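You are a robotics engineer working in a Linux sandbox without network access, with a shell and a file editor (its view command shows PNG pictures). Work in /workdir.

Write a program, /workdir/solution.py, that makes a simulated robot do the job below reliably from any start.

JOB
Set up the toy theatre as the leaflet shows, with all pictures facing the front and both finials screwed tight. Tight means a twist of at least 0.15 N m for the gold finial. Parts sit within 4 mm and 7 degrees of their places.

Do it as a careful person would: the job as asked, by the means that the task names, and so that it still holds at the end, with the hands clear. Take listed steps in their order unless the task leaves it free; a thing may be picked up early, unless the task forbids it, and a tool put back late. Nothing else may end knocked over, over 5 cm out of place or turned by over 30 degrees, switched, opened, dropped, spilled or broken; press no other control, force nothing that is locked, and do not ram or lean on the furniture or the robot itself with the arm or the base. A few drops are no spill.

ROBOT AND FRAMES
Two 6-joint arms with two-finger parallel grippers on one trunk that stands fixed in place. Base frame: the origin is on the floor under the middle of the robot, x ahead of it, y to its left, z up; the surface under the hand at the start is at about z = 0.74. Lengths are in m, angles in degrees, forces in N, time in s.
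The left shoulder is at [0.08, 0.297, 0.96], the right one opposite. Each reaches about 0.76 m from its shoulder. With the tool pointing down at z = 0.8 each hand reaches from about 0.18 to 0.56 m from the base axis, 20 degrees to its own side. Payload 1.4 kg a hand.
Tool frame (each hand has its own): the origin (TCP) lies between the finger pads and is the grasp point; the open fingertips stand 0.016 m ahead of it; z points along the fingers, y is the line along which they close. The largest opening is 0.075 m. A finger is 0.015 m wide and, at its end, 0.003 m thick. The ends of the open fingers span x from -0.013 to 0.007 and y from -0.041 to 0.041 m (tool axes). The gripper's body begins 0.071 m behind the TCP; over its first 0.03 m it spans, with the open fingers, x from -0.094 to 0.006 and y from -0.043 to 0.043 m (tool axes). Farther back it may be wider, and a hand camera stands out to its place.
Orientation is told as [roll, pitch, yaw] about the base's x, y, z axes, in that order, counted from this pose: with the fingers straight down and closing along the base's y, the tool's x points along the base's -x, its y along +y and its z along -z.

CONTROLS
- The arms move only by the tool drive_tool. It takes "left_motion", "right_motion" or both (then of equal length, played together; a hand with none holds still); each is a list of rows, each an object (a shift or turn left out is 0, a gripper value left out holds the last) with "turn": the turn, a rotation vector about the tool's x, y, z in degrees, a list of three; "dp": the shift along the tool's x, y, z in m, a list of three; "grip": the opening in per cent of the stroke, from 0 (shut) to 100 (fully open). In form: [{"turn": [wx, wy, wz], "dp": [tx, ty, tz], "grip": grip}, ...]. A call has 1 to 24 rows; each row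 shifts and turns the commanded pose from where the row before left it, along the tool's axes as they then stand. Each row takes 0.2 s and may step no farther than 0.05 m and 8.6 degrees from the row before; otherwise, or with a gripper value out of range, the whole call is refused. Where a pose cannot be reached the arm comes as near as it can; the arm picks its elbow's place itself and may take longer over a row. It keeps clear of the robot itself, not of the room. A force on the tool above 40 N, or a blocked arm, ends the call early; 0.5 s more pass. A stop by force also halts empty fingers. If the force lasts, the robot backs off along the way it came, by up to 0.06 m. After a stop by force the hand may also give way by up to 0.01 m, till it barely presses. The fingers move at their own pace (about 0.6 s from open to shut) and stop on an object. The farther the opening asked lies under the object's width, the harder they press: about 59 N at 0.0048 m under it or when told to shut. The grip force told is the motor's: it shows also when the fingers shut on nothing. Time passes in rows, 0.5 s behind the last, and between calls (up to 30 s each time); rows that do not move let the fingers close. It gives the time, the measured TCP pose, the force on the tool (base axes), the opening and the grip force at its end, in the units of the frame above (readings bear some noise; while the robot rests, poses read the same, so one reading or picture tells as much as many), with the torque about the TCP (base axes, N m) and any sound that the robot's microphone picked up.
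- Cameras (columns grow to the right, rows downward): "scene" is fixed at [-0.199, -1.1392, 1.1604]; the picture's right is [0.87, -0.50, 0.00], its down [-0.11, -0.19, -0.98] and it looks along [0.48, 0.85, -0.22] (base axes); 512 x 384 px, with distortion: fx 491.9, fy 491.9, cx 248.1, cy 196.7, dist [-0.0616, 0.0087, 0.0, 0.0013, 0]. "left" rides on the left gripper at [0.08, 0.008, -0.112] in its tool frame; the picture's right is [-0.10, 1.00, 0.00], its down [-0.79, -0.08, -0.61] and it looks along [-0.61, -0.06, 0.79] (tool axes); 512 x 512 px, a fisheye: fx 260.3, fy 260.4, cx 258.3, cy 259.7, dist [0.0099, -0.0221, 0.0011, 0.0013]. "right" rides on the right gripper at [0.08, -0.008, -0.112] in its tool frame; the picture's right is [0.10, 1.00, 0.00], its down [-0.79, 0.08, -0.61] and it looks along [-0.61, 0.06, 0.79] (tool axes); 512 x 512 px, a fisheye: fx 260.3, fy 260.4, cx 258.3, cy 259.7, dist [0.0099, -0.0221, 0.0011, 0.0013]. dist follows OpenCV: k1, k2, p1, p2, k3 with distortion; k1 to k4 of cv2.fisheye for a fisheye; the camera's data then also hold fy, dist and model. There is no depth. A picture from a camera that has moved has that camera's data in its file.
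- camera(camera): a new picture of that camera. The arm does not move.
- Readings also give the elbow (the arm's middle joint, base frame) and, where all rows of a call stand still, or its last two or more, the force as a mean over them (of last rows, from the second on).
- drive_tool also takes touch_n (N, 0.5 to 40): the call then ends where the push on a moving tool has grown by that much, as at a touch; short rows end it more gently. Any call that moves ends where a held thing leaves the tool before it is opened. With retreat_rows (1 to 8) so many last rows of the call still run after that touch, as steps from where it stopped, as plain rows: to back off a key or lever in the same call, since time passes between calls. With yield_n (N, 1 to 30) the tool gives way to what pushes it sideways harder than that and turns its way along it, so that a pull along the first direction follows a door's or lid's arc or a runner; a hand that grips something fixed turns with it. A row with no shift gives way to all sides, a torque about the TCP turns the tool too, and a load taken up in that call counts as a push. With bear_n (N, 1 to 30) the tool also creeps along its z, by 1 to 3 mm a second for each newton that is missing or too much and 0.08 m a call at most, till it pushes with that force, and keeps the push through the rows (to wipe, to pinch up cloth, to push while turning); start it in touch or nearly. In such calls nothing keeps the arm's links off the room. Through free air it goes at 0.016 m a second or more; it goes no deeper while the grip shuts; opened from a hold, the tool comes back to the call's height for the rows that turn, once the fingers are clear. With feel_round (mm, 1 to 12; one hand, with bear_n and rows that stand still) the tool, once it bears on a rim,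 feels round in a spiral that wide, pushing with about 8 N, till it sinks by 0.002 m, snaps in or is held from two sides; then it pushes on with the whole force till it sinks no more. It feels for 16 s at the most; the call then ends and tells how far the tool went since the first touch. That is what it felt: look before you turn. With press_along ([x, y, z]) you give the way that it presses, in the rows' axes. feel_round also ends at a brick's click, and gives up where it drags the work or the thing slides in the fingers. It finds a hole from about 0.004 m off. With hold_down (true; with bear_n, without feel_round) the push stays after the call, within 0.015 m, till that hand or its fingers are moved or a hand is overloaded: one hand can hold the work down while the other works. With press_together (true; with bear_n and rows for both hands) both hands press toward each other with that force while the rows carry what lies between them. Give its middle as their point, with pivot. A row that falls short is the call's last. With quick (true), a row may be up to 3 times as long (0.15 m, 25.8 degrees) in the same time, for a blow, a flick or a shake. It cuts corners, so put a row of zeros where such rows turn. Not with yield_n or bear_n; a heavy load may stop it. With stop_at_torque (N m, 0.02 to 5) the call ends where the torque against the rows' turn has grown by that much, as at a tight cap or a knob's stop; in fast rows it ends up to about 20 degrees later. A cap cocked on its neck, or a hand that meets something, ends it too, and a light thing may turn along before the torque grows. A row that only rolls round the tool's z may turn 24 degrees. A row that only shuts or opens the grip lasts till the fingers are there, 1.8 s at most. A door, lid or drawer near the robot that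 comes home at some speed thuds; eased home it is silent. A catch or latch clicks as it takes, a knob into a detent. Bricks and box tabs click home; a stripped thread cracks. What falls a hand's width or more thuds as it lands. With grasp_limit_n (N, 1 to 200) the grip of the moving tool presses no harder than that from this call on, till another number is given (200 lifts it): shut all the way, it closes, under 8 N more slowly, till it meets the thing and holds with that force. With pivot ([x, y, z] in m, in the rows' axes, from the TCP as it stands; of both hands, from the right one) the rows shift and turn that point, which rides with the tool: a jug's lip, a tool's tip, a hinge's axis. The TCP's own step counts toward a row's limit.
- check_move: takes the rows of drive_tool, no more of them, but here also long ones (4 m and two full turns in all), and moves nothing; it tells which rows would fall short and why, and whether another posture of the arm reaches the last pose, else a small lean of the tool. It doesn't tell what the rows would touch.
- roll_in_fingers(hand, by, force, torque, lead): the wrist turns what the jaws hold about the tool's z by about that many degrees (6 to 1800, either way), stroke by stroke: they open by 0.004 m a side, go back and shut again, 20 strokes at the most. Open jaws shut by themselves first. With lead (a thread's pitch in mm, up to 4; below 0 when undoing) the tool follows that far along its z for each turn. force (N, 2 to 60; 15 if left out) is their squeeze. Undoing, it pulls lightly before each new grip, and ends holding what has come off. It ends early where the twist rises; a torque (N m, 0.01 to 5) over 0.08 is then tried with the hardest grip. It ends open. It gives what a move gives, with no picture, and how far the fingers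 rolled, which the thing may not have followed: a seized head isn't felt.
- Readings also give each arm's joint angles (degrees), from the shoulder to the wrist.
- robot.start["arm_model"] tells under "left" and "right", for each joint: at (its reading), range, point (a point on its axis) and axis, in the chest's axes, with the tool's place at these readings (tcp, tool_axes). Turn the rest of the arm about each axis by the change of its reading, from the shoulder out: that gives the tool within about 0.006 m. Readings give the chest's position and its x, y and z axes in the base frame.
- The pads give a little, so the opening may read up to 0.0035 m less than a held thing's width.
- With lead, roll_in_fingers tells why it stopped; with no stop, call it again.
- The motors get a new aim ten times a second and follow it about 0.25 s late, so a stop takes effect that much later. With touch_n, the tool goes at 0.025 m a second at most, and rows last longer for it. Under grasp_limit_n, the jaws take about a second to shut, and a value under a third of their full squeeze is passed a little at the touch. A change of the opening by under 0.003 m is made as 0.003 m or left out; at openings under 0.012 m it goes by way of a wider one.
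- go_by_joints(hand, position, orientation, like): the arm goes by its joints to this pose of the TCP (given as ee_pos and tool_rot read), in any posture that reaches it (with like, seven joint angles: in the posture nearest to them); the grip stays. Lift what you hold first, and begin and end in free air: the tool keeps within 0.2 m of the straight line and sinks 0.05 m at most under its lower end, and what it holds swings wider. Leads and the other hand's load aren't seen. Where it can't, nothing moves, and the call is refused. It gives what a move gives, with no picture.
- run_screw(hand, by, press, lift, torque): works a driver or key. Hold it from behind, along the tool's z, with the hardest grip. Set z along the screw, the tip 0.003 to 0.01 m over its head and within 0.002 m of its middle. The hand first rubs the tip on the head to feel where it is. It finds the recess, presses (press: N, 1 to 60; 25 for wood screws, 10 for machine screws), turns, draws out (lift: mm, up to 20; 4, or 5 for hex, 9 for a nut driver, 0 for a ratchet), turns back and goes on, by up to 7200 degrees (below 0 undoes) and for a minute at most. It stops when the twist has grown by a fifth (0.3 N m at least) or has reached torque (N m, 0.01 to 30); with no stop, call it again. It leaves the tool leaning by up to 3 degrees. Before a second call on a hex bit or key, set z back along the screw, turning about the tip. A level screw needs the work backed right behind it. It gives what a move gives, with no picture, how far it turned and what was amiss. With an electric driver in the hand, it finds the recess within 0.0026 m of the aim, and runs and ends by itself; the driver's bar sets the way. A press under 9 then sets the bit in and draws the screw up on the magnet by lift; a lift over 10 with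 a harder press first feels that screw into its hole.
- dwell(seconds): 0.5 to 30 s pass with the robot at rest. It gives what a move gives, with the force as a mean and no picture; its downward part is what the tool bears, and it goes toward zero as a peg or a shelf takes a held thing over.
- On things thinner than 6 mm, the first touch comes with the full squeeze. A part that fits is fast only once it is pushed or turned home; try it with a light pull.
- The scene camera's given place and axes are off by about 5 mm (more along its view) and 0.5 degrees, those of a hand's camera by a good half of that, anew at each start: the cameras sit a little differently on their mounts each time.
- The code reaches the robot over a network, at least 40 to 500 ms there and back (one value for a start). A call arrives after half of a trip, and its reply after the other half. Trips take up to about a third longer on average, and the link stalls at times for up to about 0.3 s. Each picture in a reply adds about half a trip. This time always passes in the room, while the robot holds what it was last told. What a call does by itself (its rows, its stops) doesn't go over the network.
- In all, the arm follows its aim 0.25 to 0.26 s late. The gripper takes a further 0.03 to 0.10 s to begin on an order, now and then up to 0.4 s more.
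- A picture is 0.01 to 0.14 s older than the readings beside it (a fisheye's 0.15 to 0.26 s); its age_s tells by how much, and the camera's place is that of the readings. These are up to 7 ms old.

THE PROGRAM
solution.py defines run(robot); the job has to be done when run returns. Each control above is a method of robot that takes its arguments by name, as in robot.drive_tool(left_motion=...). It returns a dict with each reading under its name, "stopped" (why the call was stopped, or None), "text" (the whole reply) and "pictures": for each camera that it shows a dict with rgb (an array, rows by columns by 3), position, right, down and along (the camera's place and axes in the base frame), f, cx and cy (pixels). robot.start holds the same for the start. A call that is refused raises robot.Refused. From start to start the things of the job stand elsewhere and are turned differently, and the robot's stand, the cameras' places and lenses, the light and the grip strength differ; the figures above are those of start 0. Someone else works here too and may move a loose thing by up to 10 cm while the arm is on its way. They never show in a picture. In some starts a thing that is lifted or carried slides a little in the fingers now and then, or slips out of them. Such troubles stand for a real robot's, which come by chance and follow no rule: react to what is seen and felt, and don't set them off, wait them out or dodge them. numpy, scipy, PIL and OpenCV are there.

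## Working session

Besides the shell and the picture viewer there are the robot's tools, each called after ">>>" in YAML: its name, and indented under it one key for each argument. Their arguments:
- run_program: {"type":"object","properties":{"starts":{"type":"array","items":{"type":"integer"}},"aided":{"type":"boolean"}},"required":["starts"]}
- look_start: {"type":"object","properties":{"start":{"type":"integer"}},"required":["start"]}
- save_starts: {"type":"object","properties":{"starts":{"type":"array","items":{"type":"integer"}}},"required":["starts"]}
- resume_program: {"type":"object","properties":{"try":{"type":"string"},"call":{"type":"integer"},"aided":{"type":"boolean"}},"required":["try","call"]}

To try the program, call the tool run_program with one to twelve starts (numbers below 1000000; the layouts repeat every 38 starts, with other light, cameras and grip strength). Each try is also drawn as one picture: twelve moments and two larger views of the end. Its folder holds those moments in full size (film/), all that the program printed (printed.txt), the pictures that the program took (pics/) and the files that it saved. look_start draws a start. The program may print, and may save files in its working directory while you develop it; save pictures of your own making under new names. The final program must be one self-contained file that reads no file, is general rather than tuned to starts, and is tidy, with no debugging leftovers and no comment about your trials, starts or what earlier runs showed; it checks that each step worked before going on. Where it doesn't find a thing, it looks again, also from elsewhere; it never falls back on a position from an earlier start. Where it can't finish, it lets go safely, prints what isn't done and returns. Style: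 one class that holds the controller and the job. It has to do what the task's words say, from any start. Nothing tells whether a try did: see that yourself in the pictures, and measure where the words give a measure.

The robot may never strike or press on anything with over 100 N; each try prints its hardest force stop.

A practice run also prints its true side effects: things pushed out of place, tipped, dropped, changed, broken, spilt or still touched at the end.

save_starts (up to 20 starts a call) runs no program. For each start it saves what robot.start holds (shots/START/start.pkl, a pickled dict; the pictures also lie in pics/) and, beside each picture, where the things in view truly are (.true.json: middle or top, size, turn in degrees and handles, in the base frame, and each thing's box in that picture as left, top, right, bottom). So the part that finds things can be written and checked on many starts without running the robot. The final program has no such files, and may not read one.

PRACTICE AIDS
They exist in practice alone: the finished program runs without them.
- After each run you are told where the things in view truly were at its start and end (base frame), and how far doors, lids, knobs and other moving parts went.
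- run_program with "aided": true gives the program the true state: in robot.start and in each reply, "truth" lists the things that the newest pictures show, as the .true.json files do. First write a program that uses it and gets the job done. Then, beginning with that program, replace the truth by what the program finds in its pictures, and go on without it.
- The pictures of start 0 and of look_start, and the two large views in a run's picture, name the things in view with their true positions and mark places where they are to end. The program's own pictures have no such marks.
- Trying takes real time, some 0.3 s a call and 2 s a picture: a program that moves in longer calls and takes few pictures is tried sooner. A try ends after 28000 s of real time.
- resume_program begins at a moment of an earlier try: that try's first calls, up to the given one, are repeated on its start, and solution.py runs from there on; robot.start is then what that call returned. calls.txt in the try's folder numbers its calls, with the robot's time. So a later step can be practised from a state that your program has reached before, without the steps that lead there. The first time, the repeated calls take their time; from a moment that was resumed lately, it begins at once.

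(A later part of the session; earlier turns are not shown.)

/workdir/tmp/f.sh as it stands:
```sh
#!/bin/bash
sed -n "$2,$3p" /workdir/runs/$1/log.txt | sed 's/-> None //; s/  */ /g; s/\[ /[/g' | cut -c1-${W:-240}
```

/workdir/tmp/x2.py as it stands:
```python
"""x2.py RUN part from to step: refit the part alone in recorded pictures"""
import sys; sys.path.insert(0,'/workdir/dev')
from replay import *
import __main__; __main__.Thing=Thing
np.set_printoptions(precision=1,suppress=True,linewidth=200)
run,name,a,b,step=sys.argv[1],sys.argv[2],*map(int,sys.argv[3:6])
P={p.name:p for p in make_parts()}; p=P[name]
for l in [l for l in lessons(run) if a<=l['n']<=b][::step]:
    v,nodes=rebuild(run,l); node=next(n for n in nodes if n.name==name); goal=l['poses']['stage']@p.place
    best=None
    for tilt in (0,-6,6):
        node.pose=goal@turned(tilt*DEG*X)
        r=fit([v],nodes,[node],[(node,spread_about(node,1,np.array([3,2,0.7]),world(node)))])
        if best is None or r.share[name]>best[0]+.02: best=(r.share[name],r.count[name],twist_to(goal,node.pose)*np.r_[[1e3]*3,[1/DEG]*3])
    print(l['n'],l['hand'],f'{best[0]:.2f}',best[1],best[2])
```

```bash
cd /workdir; echo $PYTHONPATH; timeout 550 python tmp/x2.py runs/040_start176 tower 160 400 1 2>&1 | cut -c1-160
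```

```text
160 left 0.85 154 [-0.1 -0.1  0.1  0.   0.1 -0.1]
164 right 0.83 59 [ 0.1  0.   0.  -0.  -0.1  0. ]
165 left 0.92 189 [-0.2 -0.1  0.2 -0.3 -0.  -0. ]
168 left 0.79 56 [-0.2  0.   0.  -5.9  0.1 -0. ]
170 left 0.84 37 [-0.2  0.   0.   0.  -0.2  0. ]
172 left 0.70 20 [-0.   0.  -0.  -6.  -0.2  0. ]
177 left 0.92 85 [-0.1 -0.   0.1  0.4  0.1  0.2]
180 left 0.87 85 [-0.  -0.   0.1  0.2 -0.1  0.3]
181 right 0.85 221 [ 0.  -0.   0.4  0.6 -0.1  0.7]
183 left 0.92 62 [-0.  -0.   0.1  0.5 -0.   0.2]
184 right 0.84 220 [-0.  -0.   0.2  0.6 -0.1  0.5]
186 left 0.87 61 [ 0.  -0.   0.1  0.6 -0.2  0.2]
187 right 0.84 221 [ 0.1 -0.   0.2  0.6 -0.1  0.4]
189 left 0.98 52 [-0.   0.   0.   0.8 -0.2  0.2]
190 right 0.84 221 [ 0.1 -0.   0.2  0.6 -0.1  0.4]
194 left 0.97 66 [ 0.  -0.   0.1  0.5  0.1  0.2]
195 right 0.84 220 [ 0.  -0.   0.2  0.6 -0.1  0.5]
198 left 0.74 70 [ 0.   0.  -0.  -0.2 -0.2  0. ]
200 left 1.00 14 [ 0.2 -0.   0.  -5.8  0.7 -0.1]
202 left 0.00 0 [0. 0. 0. 0. 0. 0.]
208 left 0.93 42 [-0.1 -0.  -0.   0.2 -0.1  0. ]
210 left 0.93 42 [-0.  -0.1  0.1  0.3 -0.2  0. ]
211 right 0.83 177 [-0.   0.1  0.1  0.2  0.1  0.3]
213 left 0.97 40 [ 0.2 -0.1  0.3 -4.7  1.2 -0. ]
214 right 0.81 178 [ 0.  -0.1  0.1  0.   0.1  0.3]
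216 left 0.68 57 [-0.1  0.   0.1 -0.4  0.1  0.1]
217 right 0.81 184 [ 0.1 -0.1  0.1  0.1  0.1  0.3]
219 left 0.81 58 [-0.1  0.1  0.  -0.4  0.2  0.2]
220 right 0.83 185 [ 0.  -0.1  0.1  0.1  0.1  0.3]
224 left 0.87 102 [-0.1 -0.   0.2  0.1 -0.1  0.3]
225 right 0.80 182 [-0.  -0.   0.1  0.2  0.1  0.3]
228 right 0.85 47 [-0.2 -0.  -0.  -5.4 -1.2 -0. ]
230 right 0.96 46 [-0.1 -0.1 -0.2  0.4  0.1 -0.1]
232 right 1.00 19 [-0.1 -0.1 -0.1  0.   0.   0. ]
238 right 0.87 60 [-0.  -0.1  0.  -0.6  0.2 -0. ]
241 right 0.88 60 [-0.  -0.  -0.  -0.6  0.2 -0. ]
242 left 0.00 0 [0. 0. 0. 0. 0. 0.]
244 right 0.94 54 [-0.   0.2  0.   0.4  0.3 -0. ]
245 left 0.00 0 [0. 0. 0. 0. 0. 0.]
247 right 0.95 44 [-0.2  0.6 -0.1  3.   0.5 -0. ]
248 left 0.00 0 [0. 0. 0. 0. 0. 0.]
250 right 0.83 41 [-0.1  0.1 -0.   1.   0.1 -0. ]
251 left 0.00 0 [0. 0. 0. 0. 0. 0.]
253 right 0.84 32 [-0.   0.   0.   0.1  0.4 -0. ]
254 left 0.00 0 [0. 0. 0. 0. 0. 0.]
258 right 0.81 84 [-0.  -0.   0.  -0.6  0.  -0.1]
259 left 0.96 51 [-0.1  0.   0.  -0.6  0.1 -0.1]
263 right 0.00 0 [0. 0. 0. 0. 0. 0.]
265 right 0.00 0 [0. 0. 0. 0. 0. 0.]
273 left 0.74 160 [ 0.5 -0.   0.1  5.2  0.6  0.1]
274 right 0.86 118 [-0.1 -0.   0.  -0.2  0.5  0. ]
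276 left 0.72 104 [-0.  -0.2  0.2 -4.4 -0.4  0.3]
277 right 0.89 121 [-0.1 -0.   0.  -0.1  0.5  0. ]
279 left 1.00 17 [ 0.2  0.2 -0.1  5.7  0.3  0.1]
280 right 0.88 121 [-0.1 -0.   0.  -0.1  0.5  0.1]
287 left 0.93 174 [ 0.  -0.  -0.2 -0.3  0.3  0.3]
290 left 0.91 170 [ 0.   0.2 -0.3 -0.2  0.4  0.3]
291 right 0.77 99 [ 0.3 -0.2  0.1 -0.1  0.1  0.1]
293 left 0.95 205 [ 0.1  0.2 -0.3 -0.2  0.6  0.4]
294 right 0.75 104 [ 0.1  0.1  0.4  1.2 -0.7  0.1]
296 left 0.95 213 [-0.   0.1 -0.3 -0.3  0.6  0.3]
297 right 0.79 105 [ 0.3  0.   0.5  1.1 -0.8  0. ]
300 left 0.95 211 [-0.1  0.2 -0.2 -0.3  0.6  0.2]
301 right 0.76 105 [ 0.2  0.1  0.5  1.1 -0.6 -0. ]
304 left 0.94 203 [-0.2  0.2 -0.1 -0.3  0.6  0.2]
305 right 0.77 99 [ 0.   0.   0.  -0.  -0.1 -0. ]
307 left 0.86 207 [-0.2  0.1 -0.1 -0.3  0.6  0.1]
308 right 0.79 101 [ 0.   0.1  0.1 -0.1  0.  -0.1]
312 left 0.92 193 [-0.2  0.3  0.3 -0.3  0.5 -0.1]
313 right 0.72 109 [ 0.1 -0.   0.2 -0.1  0.   0. ]
317 left 0.88 218 [-0.1  0.3  0.2 -0.2  0.3 -0.5]
318 right 0.72 99 [ 0.2  0.1  0.6  1.2 -0.8 -0. ]
322 right 0.92 122 [ 0.  -0.   0.3 -0.1  0.1  0.1]
324 right 0.89 114 [ 0.2 -0.1  0.6  0.2 -0.3  0.1]
326 right 0.93 111 [ 0.2 -0.2  0.4 -0.2  0.1  0. ]
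330 right 0.85 148 [-0.2  0.3  0.1 -0.1  0.2 -0. ]
333 right 0.88 152 [-0.1 -0.   0.1 -0.6  0.1 -0. ]
334 left 0.65 37 [ 0.2 -0.1  0.2  0.7  0.2  0. ]
336 right 0.88 164 [ 0.   0.2  0.2 -0.2  0.2 -0.1]
337 left 0.86 28 [ 0.1 -0.   0.1  0.6  0.5 -0. ]
339 right 0.87 167 [-0.2  0.3  0.2 -0.2  0.3 -0.1]
340 left 0.93 40 [ 0.   0.3 -0.3  1.1  0.4 -0.1]
342 right 0.88 170 [-0.2  0.2  0.2 -0.2  0.2 -0.1]
343 left 0.86 29 [-0.1  0.  -0.1 -0.6 -0.3  0. ]
345 right 0.88 165 [-0.3  0.1  0.2 -0.2  0.3 -0. ]
346 left 0.86 42 [ 0.1 -0.1  0.1  0.8  0.6 -0. ]
348 right 0.46 150 [ 0.1 -0.2 -0.1  0.9 -5.  -0.1]
349 left 0.32 41 [-0.  -0.  -0.  -5.7 -0.1  0. ]
351 right 0.47 158 [ 0.  -0.1 -0.1 -3.7 -4.4 -0. ]
352 left 0.30 37 [ 0.1 -0.   0.1  0.8  0.7 -0. ]
354 right 0.46 151 [ 0.1 -0.1 -0.1  0.5 -5.  -0.1]
355 left 0.26 39 [ 0.1 -0.1  0.1  1.   0.7 -0. ]
357 right 0.46 140 [ 0.  -0.1 -0.1  5.7 -4.7 -0.1]
358 left 0.28 40 [ 0.1 -0.   0.1  0.8  0.7 -0. ]
360 right 0.47 156 [ 0.1 -0.2 -0.1  1.8 -5.1 -0. ]
361 left 0.27 30 [ 0.1 -0.   0.1  0.9  0.3 -0. ]
363 right 0.46 155 [-0.  -0.2 -0.1  1.  -4.5 -0. ]
364 left 0.26 34 [ 0.1 -0.   0.1  0.5  0.4  0. ]
366 right 0.47 153 [-0.1 -0.1 -0.1  0.1 -5.2 -0.1]
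367 left 0.30 37 [ 0.2  0.2  0.  -2.3  1.4  0. ]
369 right 0.47 136 [-0.1 -0.1 -0.1  6.1 -4.8 -0.1]
370 left 0.26 39 [ 0.2  0.2 -0.  -2.3  1.   0. ]
372 right 0.46 147 [-0.1 -0.4 -0.1  1.8 -4.7 -0. ]
373 left 0.26 43 [ 0.  -0.   0.  -5.4  0.1  0. ]
375 right 0.47 138 [-0.2 -0.1 -0.1  7.2 -3.9  0. ]
376 left 0.20 44 [-0.  -0.  -0.  -5.9 -0.2  0. ]
378 right 0.46 150 [ 0.1 -0.2 -0.1  1.3 -4.8 -0.1]
379 left 0.28 46 [-0.  -0.  -0.  -5.7 -0.3  0. ]
381 right 0.45 152 [ 0.  -0.2 -0.1  0.6 -4.8 -0.1]
382 left 0.28 46 [ 0.1 -0.   0.1  0.3  0.9  0. ]
384 right 0.46 140 [ 0.  -0.2 -0.1  6.6 -5.2 -0.1]
385 left 0.43 14 [ 0.   0.   0.   5.7  0.2 -0. ]
387 right 0.47 137 [ 0.2 -0.1 -0.   6.1 -5.8 -0.2]
388 left 0.18 17 [-0.1 -0.1  0.1 -4.  -0.2  0. ]
392 right 0.47 151 [-0.2 -0.1 -0.1  0.8 -3.2 -0. ]
393 left 0.25 84 [ 0.1 -0.   0.1 -0.2  0.7  0. ]
396 right 0.36 22 [ 0.1  0.1  0.3 -6.6 -0.   0. ]
398 right 0.30 40 [ 0.   0.1  0.3 -0.1  0.4 -0. ]
400 right 0.68 25 [-0.   0.  -0.1  1.2  0.2 -0. ]
```

```bash
cd /workdir; W=220 tmp/f.sh 040_start176 330 356; cat tmp/crop.py | head -30; cat tmp/mont.py; ls runs/040_start176 runs/040_start176/pics | head -30
```

```text
 #179 < stand_by -> [left,right] 7.9s 
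 #181 align ok 0.5s [(792, 0.95), (877, 0.83)] {'stage': (713, 0.98), 'mountain': (332, 0.84)} l[0.3 -0.4 0.2 0. 0. -0.1] r[-0.8 -1.4 -1.2 -0.1 -0.3 0.2] pt[0.2 -0.4 -0.1 -0.3 -0.2 0.1]
 mou seen 0.83 col 0.51 sh 0.84 miss [0.2 4.7 41. 0.1 4.7 41.4] tilt [-0.2 0.1 -0. ]
 #181 > peck mountain left [left,right]
 #182 < move left [463.7 -105.9 844.6] 0.004 4.1s F[-1.7 2.3 -0.5] w3.2 err[-0.7 2. -5.3 0.4 0.6 0. ]
 #184 align ok 0.4s [(730, 0.95), (845, 0.83)] {'stage': (679, 0.98), 'mountain': (325, 0.79)} l[0.2 0.1 -0.4 -0. 0.1 -0. ] r[1. 0.1 0.5 -0. 0.1 0.1] pt[0.1 0.1 -0.2 0.2 0. 0.1]
 mou seen 0.73 col 0.39 sh 0.79 miss [-1.4 3.2 12.2 -1.1 3.2 10.9] tilt [0.7 0.6 0.2]
 #185 < move left [463.7 -105.8 834.2] 0.002 3.2s F[2.6 -1.2 -0.6] w3.2 err[-0.2 -0.2 -0.4 -0.1 0.2 0.2]
 #187 align ok 1.0s [(705, 0.92), (842, 0.81)] {'stage': (669, 0.94), 'mountain': (329, 0.75)} l[0.4 0.1 0.4 0.1 -0. 0. ] r[0.1 -0. 0. -0. -0. -0. ] pt[0.2 0.3 -0.2 0.2 -0.1 -0. ]
 mou seen 0.72 col 0.36 sh 0.75 miss [-0.2 0.1 5.6 0.2 0.1 5.3] tilt [0.1 0.1 0.2]
 #187 > press_home mountain left [left,right]
 #188 < move left [463.6 -105.8 823.8] 0.002 6.1s F[5. -4.2 0. ] w3.2 err[-0.3 -0.5 4. -0. -0. -0.2]
 #190 align ok 0.9s [(721, 0.94), (819, 0.83)] {'stage': (685, 0.97), 'mountain': (311, 0.8)} l[0.6 0.3 0.1 -0. 0.1 -0.1] r[0. -0. 0. -0. -0. -0.] pt[0.1 -0. 0. -0. -0.1 0. ]
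 mou seen 0.66 col 0.35 sh 0.80 miss [0.1 0. -0.3 -0. 0. -0.4] tilt [0. -0.1 -0.1]
 #190 < press_home -> True 10.2s 
 #190 < peck 24.5s 
 #190 < insert -> [left,right] 49.5s 
 #191 < move left [463.7 -105.9 827.8] 0.002 4.2s F[-1.7 0.4 -0.5] w3.2 err[0.5 0.9 -0.8 0. -0. 0.1]
 #192 < set_opening left 0.013 1.3s F[-2.2 1. 0.6] w13.0
 #193 < move left [465.3 -93.7 867.2] 1.7s F[-6.1 4.2 -2.4] w13.0 err[-1.1 -0.5 0.5 0. 0. -0.2]
 #195 align ok 1.2s [(783, 0.93), (885, 0.82)] {'stage': (688, 0.97), 'mountain': (308, 0.83)} l[-1. -1.4 0.4 0.2 0. 0.1] r[0. -0. 0. -0. -0. -0.] pt[-0.4 -0.2 0. 0.1 -0.1 0. ]
 mou seen 0.77 col 0.40 sh 0.83 miss [0. 0.7 -0.6 0.2 0.7 -0.9] tilt [0.2 -0.1 0.1]
#195 < install 89.1s 
== checkpoint 195 night sky t=355.0
#195 > install night sky
 #195 plan night sky 1.7 l4 5s
 #195 > take night sky thing
"""crop.py out RUN part size n... : crops (raw | overlay) round a part in pictures"""
import sys,pickle,glob; sys.path.insert(0,'/workdir/dev')
from off import *
import __main__; __main__.Thing=Thing
out,run,name,size=sys.argv[1:5]; size=int(size)
L,C=pickle.load(open(f'/workdir/runs/{run}/record.pkl','rb')); d=state(run); tiles=[]
for n in map(int,sys.argv[5:]):
    l=[x for x in L if x['n']==n][-1]; h=d.left if l['hand']=='left' else d.right
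    v=d.optics[h.name]; h.tool.pose=l['tool']; h.eye.pose=l['eye']; v.eye=h.eye
    P=l['poses'].get(name,l['poses']['stage']); mid=d.P[name].model.middle if name in d.P else 0*Z
    c=(project(v,apply(P,mid[None]))[0]*2).astype(int).clip(size,1024-size)
    im=cv2.imread(f'/workdir/runs/{run}/ov/{n:03d}_{h.name}.jpg')[c[1]-size:c[1]+size,c[0]-size:c[0]+size]
    im=cv2.resize(im,(400,400),interpolation=cv2.INTER_CUBIC); cv2.putText(im,f'{n} {h.name}',(5,20),0,0.6,(0,255,255),2); tiles.append(im)
while len(tiles)%4: tiles.append(0*tiles[0])
cv2.imwrite(out,np.vstack([np.hstack(tiles[k:k+4]) for k in range(0,len(tiles),4)]))
import cv2, numpy as np, sys
def mont(files, out, cols, scale=1):
    ims=[cv2.imread(f) for f in files]
    h=max(i.shape[0] for i in ims); w=max(i.shape[1] for i in ims)
    rows=(len(ims)+cols-1)//cols
    M=np.zeros((rows*h,cols*w,3),np.uint8)
    for k,i in enumerate(ims):
        M[(k//cols)*h:(k//cols)*h+i.shape[0],(k%cols)*w:(k%cols)*w+i.shape[1]]=i
    if scale!=1: M=cv2.resize(M,None,fx=scale,fy=scale,interpolation=cv2.INTER_CUBIC)
    cv2.imwrite(out,M)
if __name__=='__main__':
    mont(sys.argv[4:],sys.argv[1],int(sys.argv[2]),float(sys.argv[3]))
runs/040_start176:
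calls.txt
film
film.png
log.txt
ov
pics
printed.txt
record.pkl
solution.py
state_012.pkl
state_042.pkl
state_075.pkl
state_104.pkl
state_134.pkl
state_165.pkl
state_195.pkl
state_225.pkl
state_259.pkl
state_318.pkl
state_393.pkl
state_525.pkl
state_654.pkl
state_687.pkl
state_711.pkl
state_733.pkl
state_755.pkl
state_780.pkl
views_012.pkl
views_675.pkl
```

```bash
cd /workdir; cat tmp/f.sh; awk '/^ *#3(2[0-9]|3[0-9]|4[0-9]|5[0-2]) /' runs/040_start176/log.txt | cut -c1-200; grep -n "^34[4-9]\|^ *34[4-9]" runs/040_start176/calls.txt | cut -c1-400
```

```text
#!/bin/bash
sed -n "$2,$3p" /workdir/runs/$1/log.txt | sed 's/-> None //; s/  */ /g; s/\[ /[/g' | cut -c1-${W:-240}
      #320 < travel left [270. 360. 970.] -> True 3.6s F[3.  0.5 1.5] w25.0 err[ 4.3 -2.4 -1.3 -0.  -0.5 -0.3]
    #320 < park -> True 3.6s 
    #321 < travel right [ 389.4 -297.8  836.1] -> True 2.0s F[-0.5 -0.9  0.8] w18.0 err[ 2.3  0.2  1.6  0.2 -0.4  0. ]
    #322 align ok 1.2s [(1280, 0.84)] {'stage': (299, 0.74), 'arch': (227, 0.96), 'left post': (37, 0.7), 'right post': (258, 0.86)} r[-0.5 -0.8 -0.5 -0.   0.1  0.2] pt[-0.4  0.2  0.8 -0.4 -1.7 -0.1] 
    #323 < move right [ 390.  -295.7  816.5] -> None 1.4s F[-0.2 -0.3  1. ] w18.0 err[ 0.6 -0.1 -1.6  0.3  0.1  0.1]
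    #324 align ok 1.2s [(1028, 0.85)] {'stage': (253, 0.81), 'arch': (190, 0.96), 'left post': (0, 0.0), 'right post': (218, 0.87)} r[-0.1 -0.3 -0.5  0.1  0.1  0.1] pt[-0.4 -0.1 -0.2  0.1  0.7  0. ] p
    #325 < move right [ 389.8 -296.   796.5] -> None 1.4s F[-0.1  0.3  0.3] w18.0 err[-0.3 -0.1 -0.1  0.1  0.1  0.2]
    #326 align ok 0.5s [(905, 0.88)] {'stage': (245, 0.89), 'arch': (164, 0.97), 'left post': (0, 0.0), 'right post': (192, 0.85)} r[-0.1  1.1  0.6  0.1 -0.  -0.2] pt[-0.1 -0.   0.   0.3  0.2 -0. ] pt
    #327 < set_opening right 0 -> None 2.5s F[-1.5 -0.5  1.6] w3.0
  #327 < take -> None 19.4s 
  #328 < move right [ 389.3 -295.2  835.4] -> None 4.0s F[-0.4  0.2 -1.9] w3.0 err[0.7 0.2 0.  0.1 0.1 0.1]
  #328 > insert arch right
    #329 < travel right [ 335.5 -134.7  985.8] -> True 8.0s F[-3.2 -2.6 -2.6] w3.0 err[ 2.6 -0.5  0.1 -0.  -0.1 -0.5]
    #330 align ok 0.3s [(786, 0.83)] {'stage': (105, 0.97), 'arch': (155, 0.88), 'left post': (0, 0.0), 'right post': (0, 0.0)} r[ 0.2 -0.1 -0.4  0.1  0.1 -0. ] pt[-0.1 -0.1  0.  -0.1  0.  -0.3] pt[-0
    #330 > stand_by arch right array
      #331 < set_opening left 0 -> None 1.8s F[0.6 0.5 0.1] w0.0
      #331 > aim left array 0.19 0.6109 [[ 0.3 -0.2  1.1]] [[array,array]]
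        #332 < travel left [ 300.8   29.4 1043.5] -> True 5.3s F[ 2.4 -1.3  1.3] w0.0 err[-0.2  3.4 -3.1  0.6  0.1  0.2]
      #332 < aim -> True 8.9s 
    #332 < stand_by -> [right,left] 10.7s 
    #334 align ok 1.3s [(775, 0.83), (1968, 0.9)] {'stage': (366, 0.94), 'arch': (316, 0.8), 'left post': (167, 0.95), 'right post': (173, 0.88)} r[ 0.6 -0.7  0.  -0.   0.1  0.1] l[-0.8 -0.1 -0.3  0.3
    #335 < move right [ 335.  -135.9  964. ] -> None 2.9s F[1.  1.1 0.5] w3.0 err[ 1.6  1.6  1.  -0.1  0.   0. ]
    #337 align ok 1.2s [(810, 0.83), (1914, 0.9)] {'stage': (374, 0.93), 'arch': (317, 0.82), 'left post': (147, 0.93), 'right post': (159, 0.87)} r[ 0.3  0.3 -0.2 -0.   0.1 -0. ] l[-0.1  0.1 -0.1  0.
    #337 > peck arch right [right,left]
      #338 < move right [ 335.  -136.5  953.5] 0.004 -> None 2.6s F[2.3 2.3 0.4] w3.0 err[ 1.1  0.1  1.7  0.  -0.   0.2]
      #340 align ok 0.5s [(796, 0.83), (1815, 0.9)] {'stage': (370, 0.93), 'arch': (285, 0.82), 'left post': (130, 0.96), 'right post': (141, 0.87)} r[-0.5  0.4  0.5 -0.   0.  -0.2] l[-0.1  0.1 -0.1 -
      #341 < move right [ 335.2 -137.1  943.2] 0.002 -> None 3.4s F[1.3 1.1 0.8] w3.0 err[ 0.5  0.3  1.2  0.2  0.1 -0.2]
      #343 align ok 0.7s [(789, 0.85), (1789, 0.9)] {'stage': (373, 0.94), 'arch': (272, 0.86), 'left post': (124, 0.94), 'right post': (135, 0.84)} r[-0.2  0.1 -0.1  0.   0.  -0.1] l[-0.  0. -0. -0. 
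      #344 < move right [ 335.6 -137.8  953.5] 0.004 -> None 5.3s F[-1.8 -1.3 -2.5] w3.0 err[ 0.3 -0.3  1.3  0.1 -0.1 -0.1]
      #346 align ok 0.8s [(791, 0.84), (1831, 0.9)] {'stage': (368, 0.94), 'arch': (292, 0.85), 'left post': (133, 0.92), 'right post': (145, 0.86)} r[-0.6 -0.2 -0.5  0.1 -0.1 -0. ] l[-0.  0. -0. -0. 
      #347 < move right [ 335.7 -138.   942.8] 0.002 -> None 6.1s F[0.1 0.8 4.9] w3.0 err[ 1.4 -1.   5.2 -0.1 -0.7 -0.1]
      #349 align ok 1.3s [(767, 0.84), (1811, 0.9)] {'stage': (361, 0.93), 'arch': (279, 0.82), 'left post': (135, 0.95), 'right post': (142, 0.85)} r[ 0.8  0.2 -0.4  0.   0.2 -0. ] l[ 0.  0. -0.  0. 
      #350 < move right [ 336.7 -136.8  953.3] 0.004 -> None 5.2s F[-2.  -0.8 -1. ] w3.0 err[-0.2 -0.  -2.8 -0.6  0.2 -0.1]
      #352 align ok 1.0s [(779, 0.83), (1821, 0.9)] {'stage': (362, 0.93), 'arch': (281, 0.83), 'left post': (130, 0.95), 'right post': (148, 0.86)} r[ 0.7 -0.9  0.3  0.1  0.   0.2] l[-0.  0. -0.  0. 
344:344 601.6 s drive_tool
345:345 601.8 s camera
346:346 602.1 s camera
347:347 605.7 s drive_tool
348:348 605.9 s camera
349:349 606.2 s camera
```

```bash
cd /workdir; ls runs/040_start176/ov | sed -n 1,400p | grep -E '^34|^35[0-2]'; python tmp/mont.py tmp/m.png 2 0.8 runs/040_start176/ov/345_right.jpg runs/040_start176/ov/348_right.jpg runs/040_start176/ov/346_left.jpg runs/040_start176/ov/349_left.jpg
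```

```text
340_left.jpg
342_right.jpg
343_left.jpg
345_right.jpg
346_left.jpg
348_right.jpg
349_left.jpg
351_right.jpg
352_left.jpg
```

View /workdir/tmp/m.png

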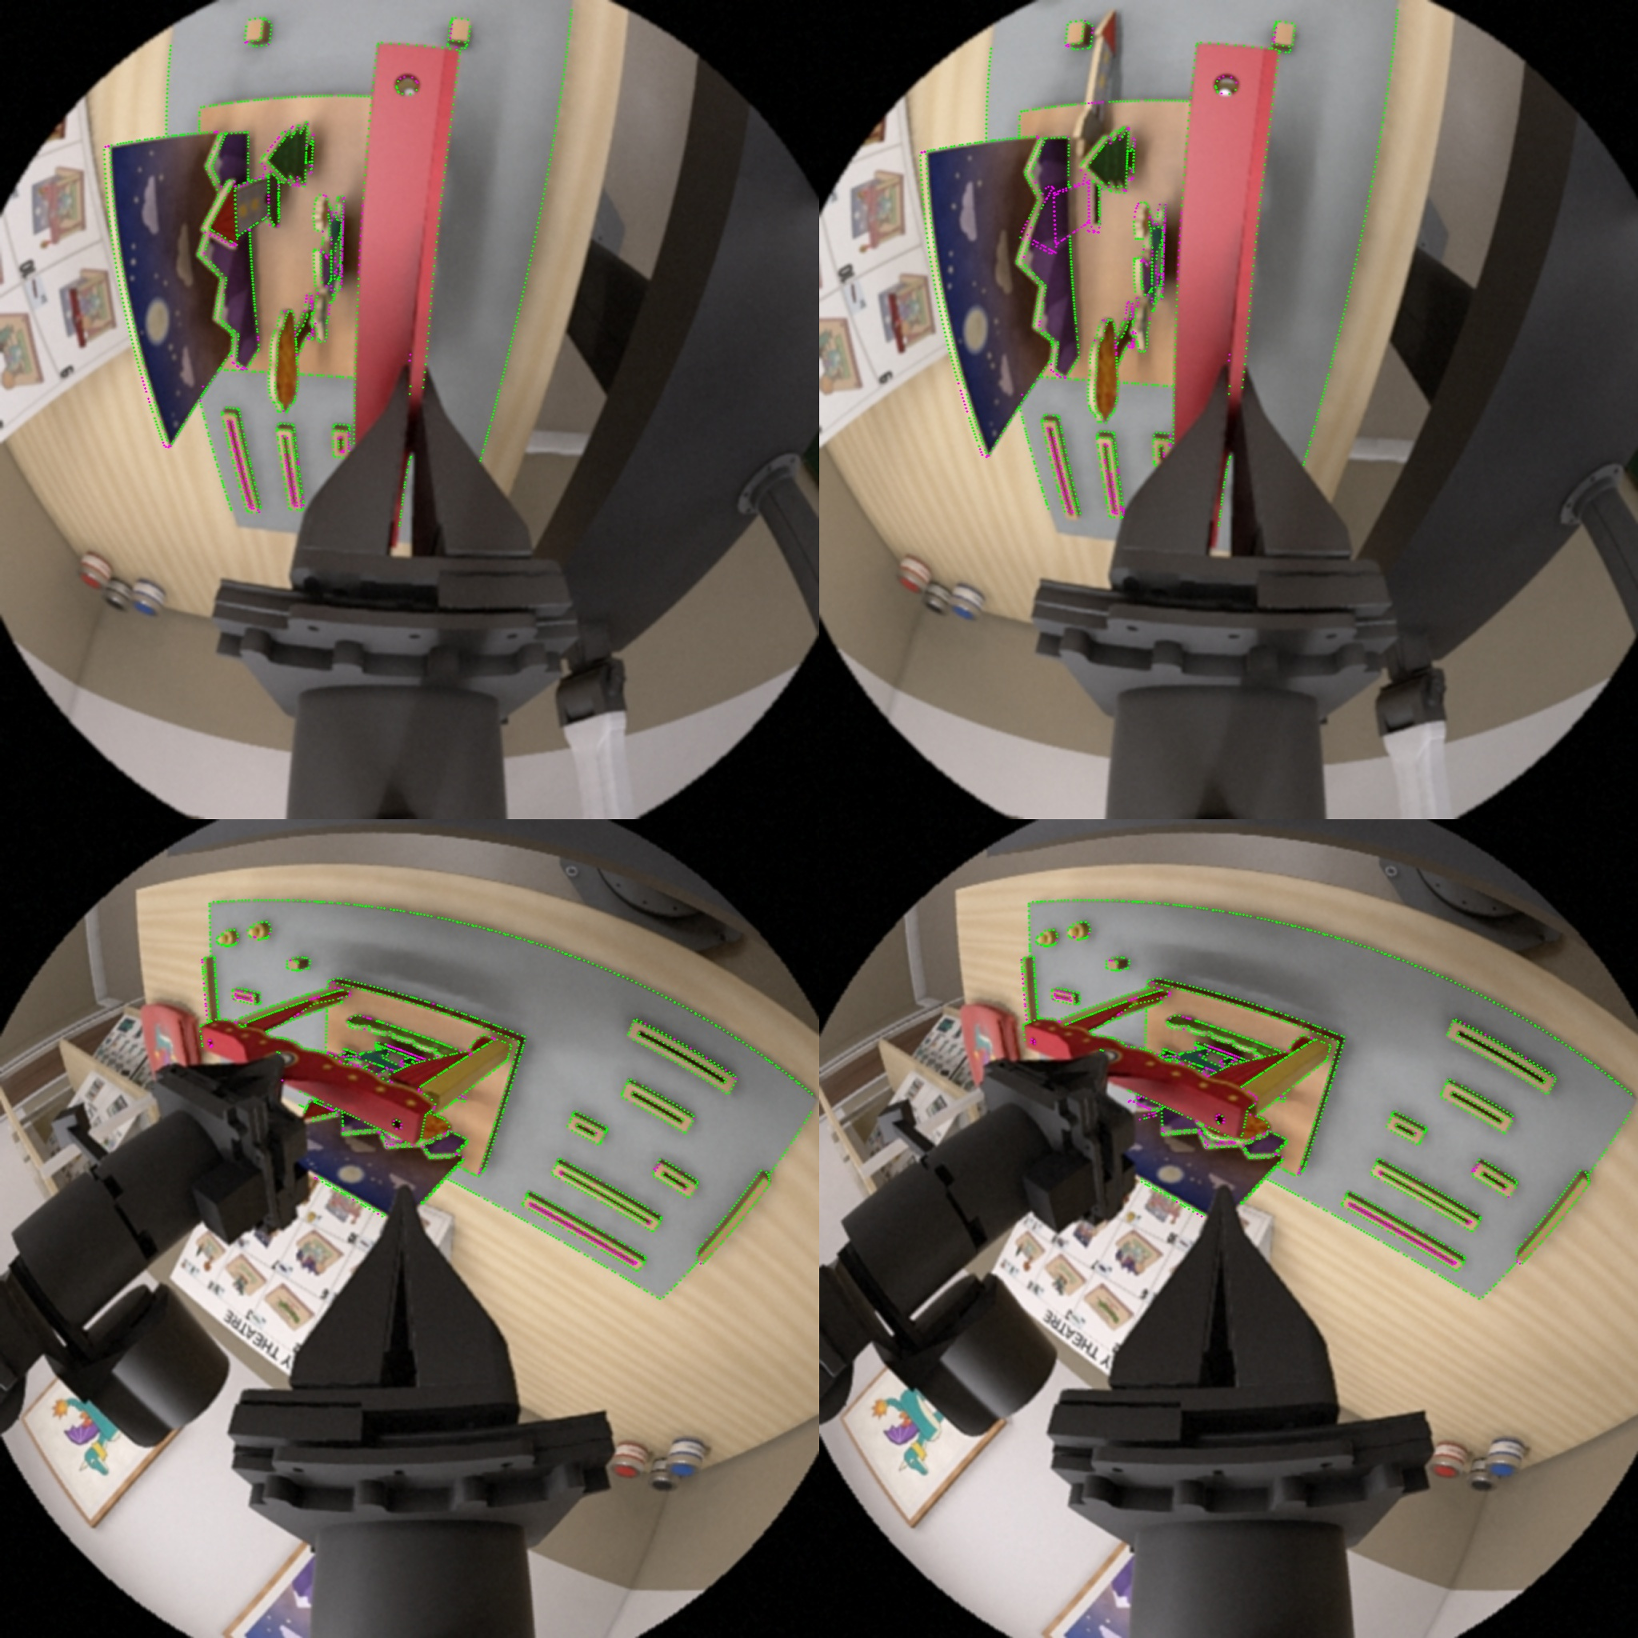

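```bash
cd /workdir; grep -n '!!\|== checkpoint' runs/040_start126/log.txt | head -24; timeout 550 python tmp/x2.py runs/040_start126 creature 70 340 2 2>&1 | cut -c1-160 | awk '$4>40'
```

```text
35:== checkpoint 10 step t=24.4
39:== checkpoint 10 flower bank t=24.4
90:== checkpoint 39 creature t=91.3
145:== checkpoint 73 pine tree t=136.7
196:== checkpoint 102 oak tree t=174.8
252:== checkpoint 139 tower t=224.7
277:#152 !! insert: the tower has moved
278:== checkpoint 152 RECOVER t=247.7
291:#164 !! hand_over: the tower has moved
292:== checkpoint 164 RECOVER t=264.1
375:== checkpoint 230 mountain t=346.5
428:== checkpoint 261 night sky t=391.7
566:== checkpoint 333 left post t=529.5
615:== checkpoint 361 right post t=572.1
684:== checkpoint 408 arch t=641.5
776:== checkpoint 476 right finial t=715.5
937:== checkpoint 642 left finial t=1038.0
1266:== checkpoint 946 step t=1516.8
1310:== checkpoint 980 step t=1564.4
1392:== checkpoint 1002 creature t=1637.7
1405:#1002 !! install: no hand can take the creature to its place
1406:== checkpoint 1002 RECOVER t=1637.7
1455:#1014 !! install: no hand can take the creature to its place
1456:== checkpoint 1014 RECOVER t=1682.8
72 left 0.77 120 [-0.3  0.   0.  -0.6  0.2 -0.1]
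76 left 1.00 74 [ 0.1 -0.   0.   0.1  0.   0. ]
80 left 0.93 75 [ 0.2  0.   0.   0.  -0.   0.1]
87 left 0.70 111 [ 0.3 -0.1  0.5 -0.1  0.  -0.4]
90 left 0.70 142 [ 0.1  1.   0.3  0.4  0.1 -0.4]
93 left 0.66 155 [ 0.1  1.   0.6 -0.   0.2 -0.3]
96 left 0.71 157 [ 0.1  1.   0.7 -0.3  0.4 -0.3]
101 left 0.73 128 [ 0.1  0.1  0.4 -0.6  0.1 -0.1]
116 left 0.42 179 [-0.2 -0.1 -0.2 -0.  -0.2 -0.1]
119 left 0.55 147 [-0.4  0.1 -0.  -0.  -0.1 -0.2]
122 left 0.52 155 [-0.4  0.2 -0.1 -0.  -0.2 -0.1]
126 left 0.55 150 [-0.4  0.2 -0.3  0.1 -0.2 -0.1]
130 left 0.52 157 [-0.4  0.1  0.1 -0.1 -0.2 -0.1]
133 left 0.58 149 [ 0.   0.1 -0.   0.1 -0.4 -0.2]
138 left 0.44 169 [-0.1  0.1 -0.   0.  -0.3 -0.2]
142 right 0.91 57 [-0.   0.   0.1 -0.5  0.  -0.1]
159 left 0.09 290 [-0.3 -0.4  0.2  9.7 -1.4 -0. ]
161 left 0.11 296 [-0.4 -0.3  0.2  7.8 -1.7 -0.2]
163 left 0.14 279 [ 0.3 -0.2  0.3  1.7 -2.5 -0. ]
171 left 0.16 264 [ 0.1 -0.  -0.3 -0.2  0.1  0.1]
174 left 0.18 274 [-0.2 -0.2 -0.1  0.8 -1.   0.1]
177 left 0.19 238 [-0.   0.  -0.1 -1.4  0.1 -0. ]
186 left 0.19 241 [-0.4 -0.4 -0.5 -1.  -0.5 -0. ]
189 left 0.19 243 [-0.3 -0.3 -0.3 -2.  -0.6  0. ]
192 left 0.19 236 [-0.2 -0.2 -0.3 -1.6 -0.2 -0.1]
199 right 0.48 126 [ 0.2  0.2 -0.  -6.3 -0.4  0.4]
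203 left 0.07 160 [ 0.2  0.3 -0.2 -1.9  1.2 -0.1]
206 left 0.07 162 [ 0.2  0.3 -0.2 -1.3  1.4 -0.2]
209 left 0.08 123 [ 0.   0.1 -0.1 -6.1 -0.5 -0. ]
213 left 0.08 110 [-0.2  0.  -0.1 -1.3 -1.5 -0.1]
217 left 0.06 128 [-0.   0.1 -0.  -1.1 -0.1 -0.1]
220 left 0.11 142 [ 0.2 -0.1  0.1 -5.3  0.3  0.1]
225 left 0.07 101 [-0.2  0.1 -0.1 -0.3 -1.2 -0.1]
230 left 0.06 117 [-0.  -0.1  0.1 -0.4 -0.2  0. ]
243 left 0.41 69 [ 0.1  0.2 -0.4 -1.6 -1.  -0.1]
247 right 0.34 125 [ 0.3  0.  -0.   6.4  0.5  0.1]
250 right 0.41 136 [ 0.2 -0.  -0.1  0.8 -0.2  0.1]
253 right 0.39 131 [ 0.4  0.  -0.1  6.4  0.5  0.1]
256 right 0.43 131 [ 0.4  0.  -0.   6.4  0.6  0.1]
261 right 0.35 135 [ 0.3 -0.  -0.1  0.6 -0.5  0.2]
292 right 0.49 96 [-0.6  0.  -0.   5.5 -3.5 -0.1]
297 right 0.32 111 [-0.2  0.  -0.  -5.7  0.7 -0.2]
301 left 0.49 135 [ 0.1 -0.1  0.   0.9  1.1 -0. ]
306 left 0.49 65 [ 0.2 -0.1  0.1  0.8  0.5  0. ]
312 left 0.50 117 [-0.2 -0.   0.   0.3  1.7  0. ]
315 right 0.39 136 [-0.1  0.  -0.   0.4  0.7  0.1]
318 right 0.39 130 [ 0.3 -0.1 -0.2 -3.9  0.4  0. ]
321 right 0.43 124 [ 0.2  0.  -0.   6.3  1.2  0. ]
325 right 0.40 134 [ 0.4 -0.1 -0.2 -4.   0.4  0. ]
328 right 0.38 130 [ 0.3 -0.1 -0.2 -3.9  0.2  0.1]
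333 right 0.39 124 [ 0.3  0.  -0.   6.3  1.   0.1]
```

```bash
cd /workdir; W=230 tmp/f.sh 040_start126 252 300; python tmp/crop.py tmp/m.png 040_start126 creature 200 101 116 138 139 142 159 163 171
```

```text
== checkpoint 139 tower t=224.7
#139 > install tower
 #139 plan tower 1.9 r4 4s
 #139 > take tower thing
 #140 < set_opening right 0.018 2.1s F[-0.9 -2.6 0.3] w17.9
 #141 < travel right [492.2 -274.3 907.1] -> True 2.6s F[0.3 0.3 -0.6] w17.9 err[-1.2 1.1 0.9 -0.5 -0.2 -0.1]
 #142 align ok 0.1s [(754, 0.92)] {'stage': (333, 1.0), 'tower': (68, 0.53)} r[3.6 3.2 2.5 -0.4 0.5 -0.3] pt[-0. -0.1 0. 0.1 0. -0.3]
 tow seen 0.89 col 0.65 sh 0.53
 #143 < move right [492.3 -268.6 888. ] 1.2s F[0. 0.6 0.1] w17.9 err[-0.3 -0.2 -0.9 0.1 -0. 0. ]
 #144 align ok 0.1s [(748, 0.93)] {'stage': (333, 0.99), 'tower': (64, 0.64)} r[-1.6 -0.6 -0.2 0.1 0.2 -0. ] pt[-0. 0. 0. 0. 0.1 -0. ]
 tow seen 0.82 col 0.54 sh 0.64
 #145 < move right [492.4 -259.5 859.5] 1.5s F[4.2 -0.9 0.3] w17.9 err[-0. -1.1 -2. -0.1 0.2 -0.1]
 #146 align ok 0.5s [(724, 0.93)] {'stage': (330, 0.98), 'tower': (75, 0.73)} r[-0.4 -0.8 -0.9 0.2 0.2 0.2] pt[-0. -0. 0. 0.1 -0. -0. ]
 tow seen 0.93 col 0.51 sh 0.73
 #147 < move right [492.3 -259.7 859.5] 0.9s F[1.7 -1.3 -0.8] w17.9 err[0.1 -0.3 -1.4 -0.1 0. -0.2]
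 #148 < set_opening right 0 1.6s F[1.1 -0.5 0.2] w3.2
 #148 < take 14.3s 
 #149 < move right [492. -259.5 890. ] 4.4s F[-0.3 0.4 -1.6] w3.2 err[-1.3 0.3 -1.1 -0.1 0.2 0.1]
 #149 > insert tower right
 #149 > park left
 #150 < travel left [270. 360. 970.] -> True 6.3s F[1.8 -0.9 1. ] w13.4 err[3. 0.5 -0.6 -0.4 -0.2 0. ]
 #150 < park -> True 6.3s 
 #151 < travel right [542.5 -15.5 907.9] -> True 6.7s F[-7.5 -2.2 -1.3] w3.2 err[0.1 -0.4 0.8 0.1 -0.3 -0. ]
 #152 align ok 0.2s [(1225, 0.88)] {'stage': (511, 0.94), 'tower': (20, 0.35)} r[-7. 3.7 1.1 -0. -0.1 0.5] pt[-0.2 0. 0. 0. 0.2 0.1]
 tow seen 0.41 col 0.37 sh 0.55
#152 !! insert: the tower has moved
== checkpoint 152 RECOVER t=247.7
#153 < move left [272.8 360.5 999.3] 3.9s F[-1.3 -0.8 -1.7] w13.4 err[0.1 -0.2 2.1 -0. -0.1 0. ]
#154 < move right [546.1 -20.9 935. ] 3.0s F[-2.8 -1.5 -0.1] w3.2 err[-2.8 2.5 -0.9 -0.2 0.1 0.3]
#154 > install tower
 #154 plan tower 5.6 r4 l4 r4 1s
 #154 > hand_over tower right thing
 #156 < travel right [407. -35.3 840.2] -> True 21.5s F[6.8 -0.7 3. ] w3.5 err[60.1 -3.1 30.2 1.9 -12.8 -4.3]
 #157 < set_opening left 0.024 3.9s F[1.3 -0.1 -0.4] w24.3
 #158 < travel left [391.1 66.3 944.9] -> True 13.2s F[2.4 -1.5 1.4] w24.3 err[1.2 0.3 1.4 0.1 -0.1 0.5]
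 #160 align BAD 0.3s [(735, 0.36), (791, 0.43)] {'stage': (676, 0.07), 'tower': (193, 0.27)} l[0. 0. 0. 0. 0. 0.] r[0. 0. 0. 0. 0. 0.] pt[0. 0. 0. 0. 0. 0.]
 #162 align BAD 0.8s [(728, 0.41), (832, 0.42)] {'stage': (713, 0.1), 'tower': (186, 0.33)} l[0. 0. 0. 0. 0. 0.] r[0. 0. 0. 0. 0. 0.] pt[0. 0. 0. 0. 0. 0.]
 #164 align ok 0.5s [(694, 0.65), (732, 0.84)] {'stage': (647, 0.81), 'tower': (194, 0.24)} l[0.9 0.2 0.2 -0.4 0.2 0. ] r[1.3 -0.4 -0.4 0.4 0.2 -0.1] st[-25.1 12.5 0. 0. 0. 10. ] pt[3.2 5.3 -1. 2.9 -1.5 0. ]
 tow seen 0.85 col 0.47 sh 0.87
#164 !! hand_over: the tower has moved
== checkpoint 164 RECOVER t=264.1
#165 < move left [379.9 77.3 970.9] 4.7s F[-0.9 0.1 -1.3] w24.3 err[-0.2 0.5 0.4 -0. 0. -0.1]
#166 < move right [416. -33.9 880.5] 4.0s F[0.1 0. -0.5] w3.2 err[-1.5 0.9 -0.6 0.2 0. 0.2]
#166 > install tower
 #166 plan tower 6.5 r4 l4 r4 1s
 #166 > hand_over tower right thing
 #168 < travel right [364.8 -59.7 887.4] -> True 12.1s F[-0.8 1. 0.4] w3.2 err[0.6 1. 0.4 -0.3 -0.7 0.2]
 #169 < set_opening left 0.024 1.2s F[-0.3 -0.2 -0.9] w24.3
 #170 < travel left [350.8 24.6 857.2] -> True 3.9s F[-2.7 0.3 2. ] w24.3 err[0.1 -0.7 1.4 -0.1 -0.7 -0. ]
```

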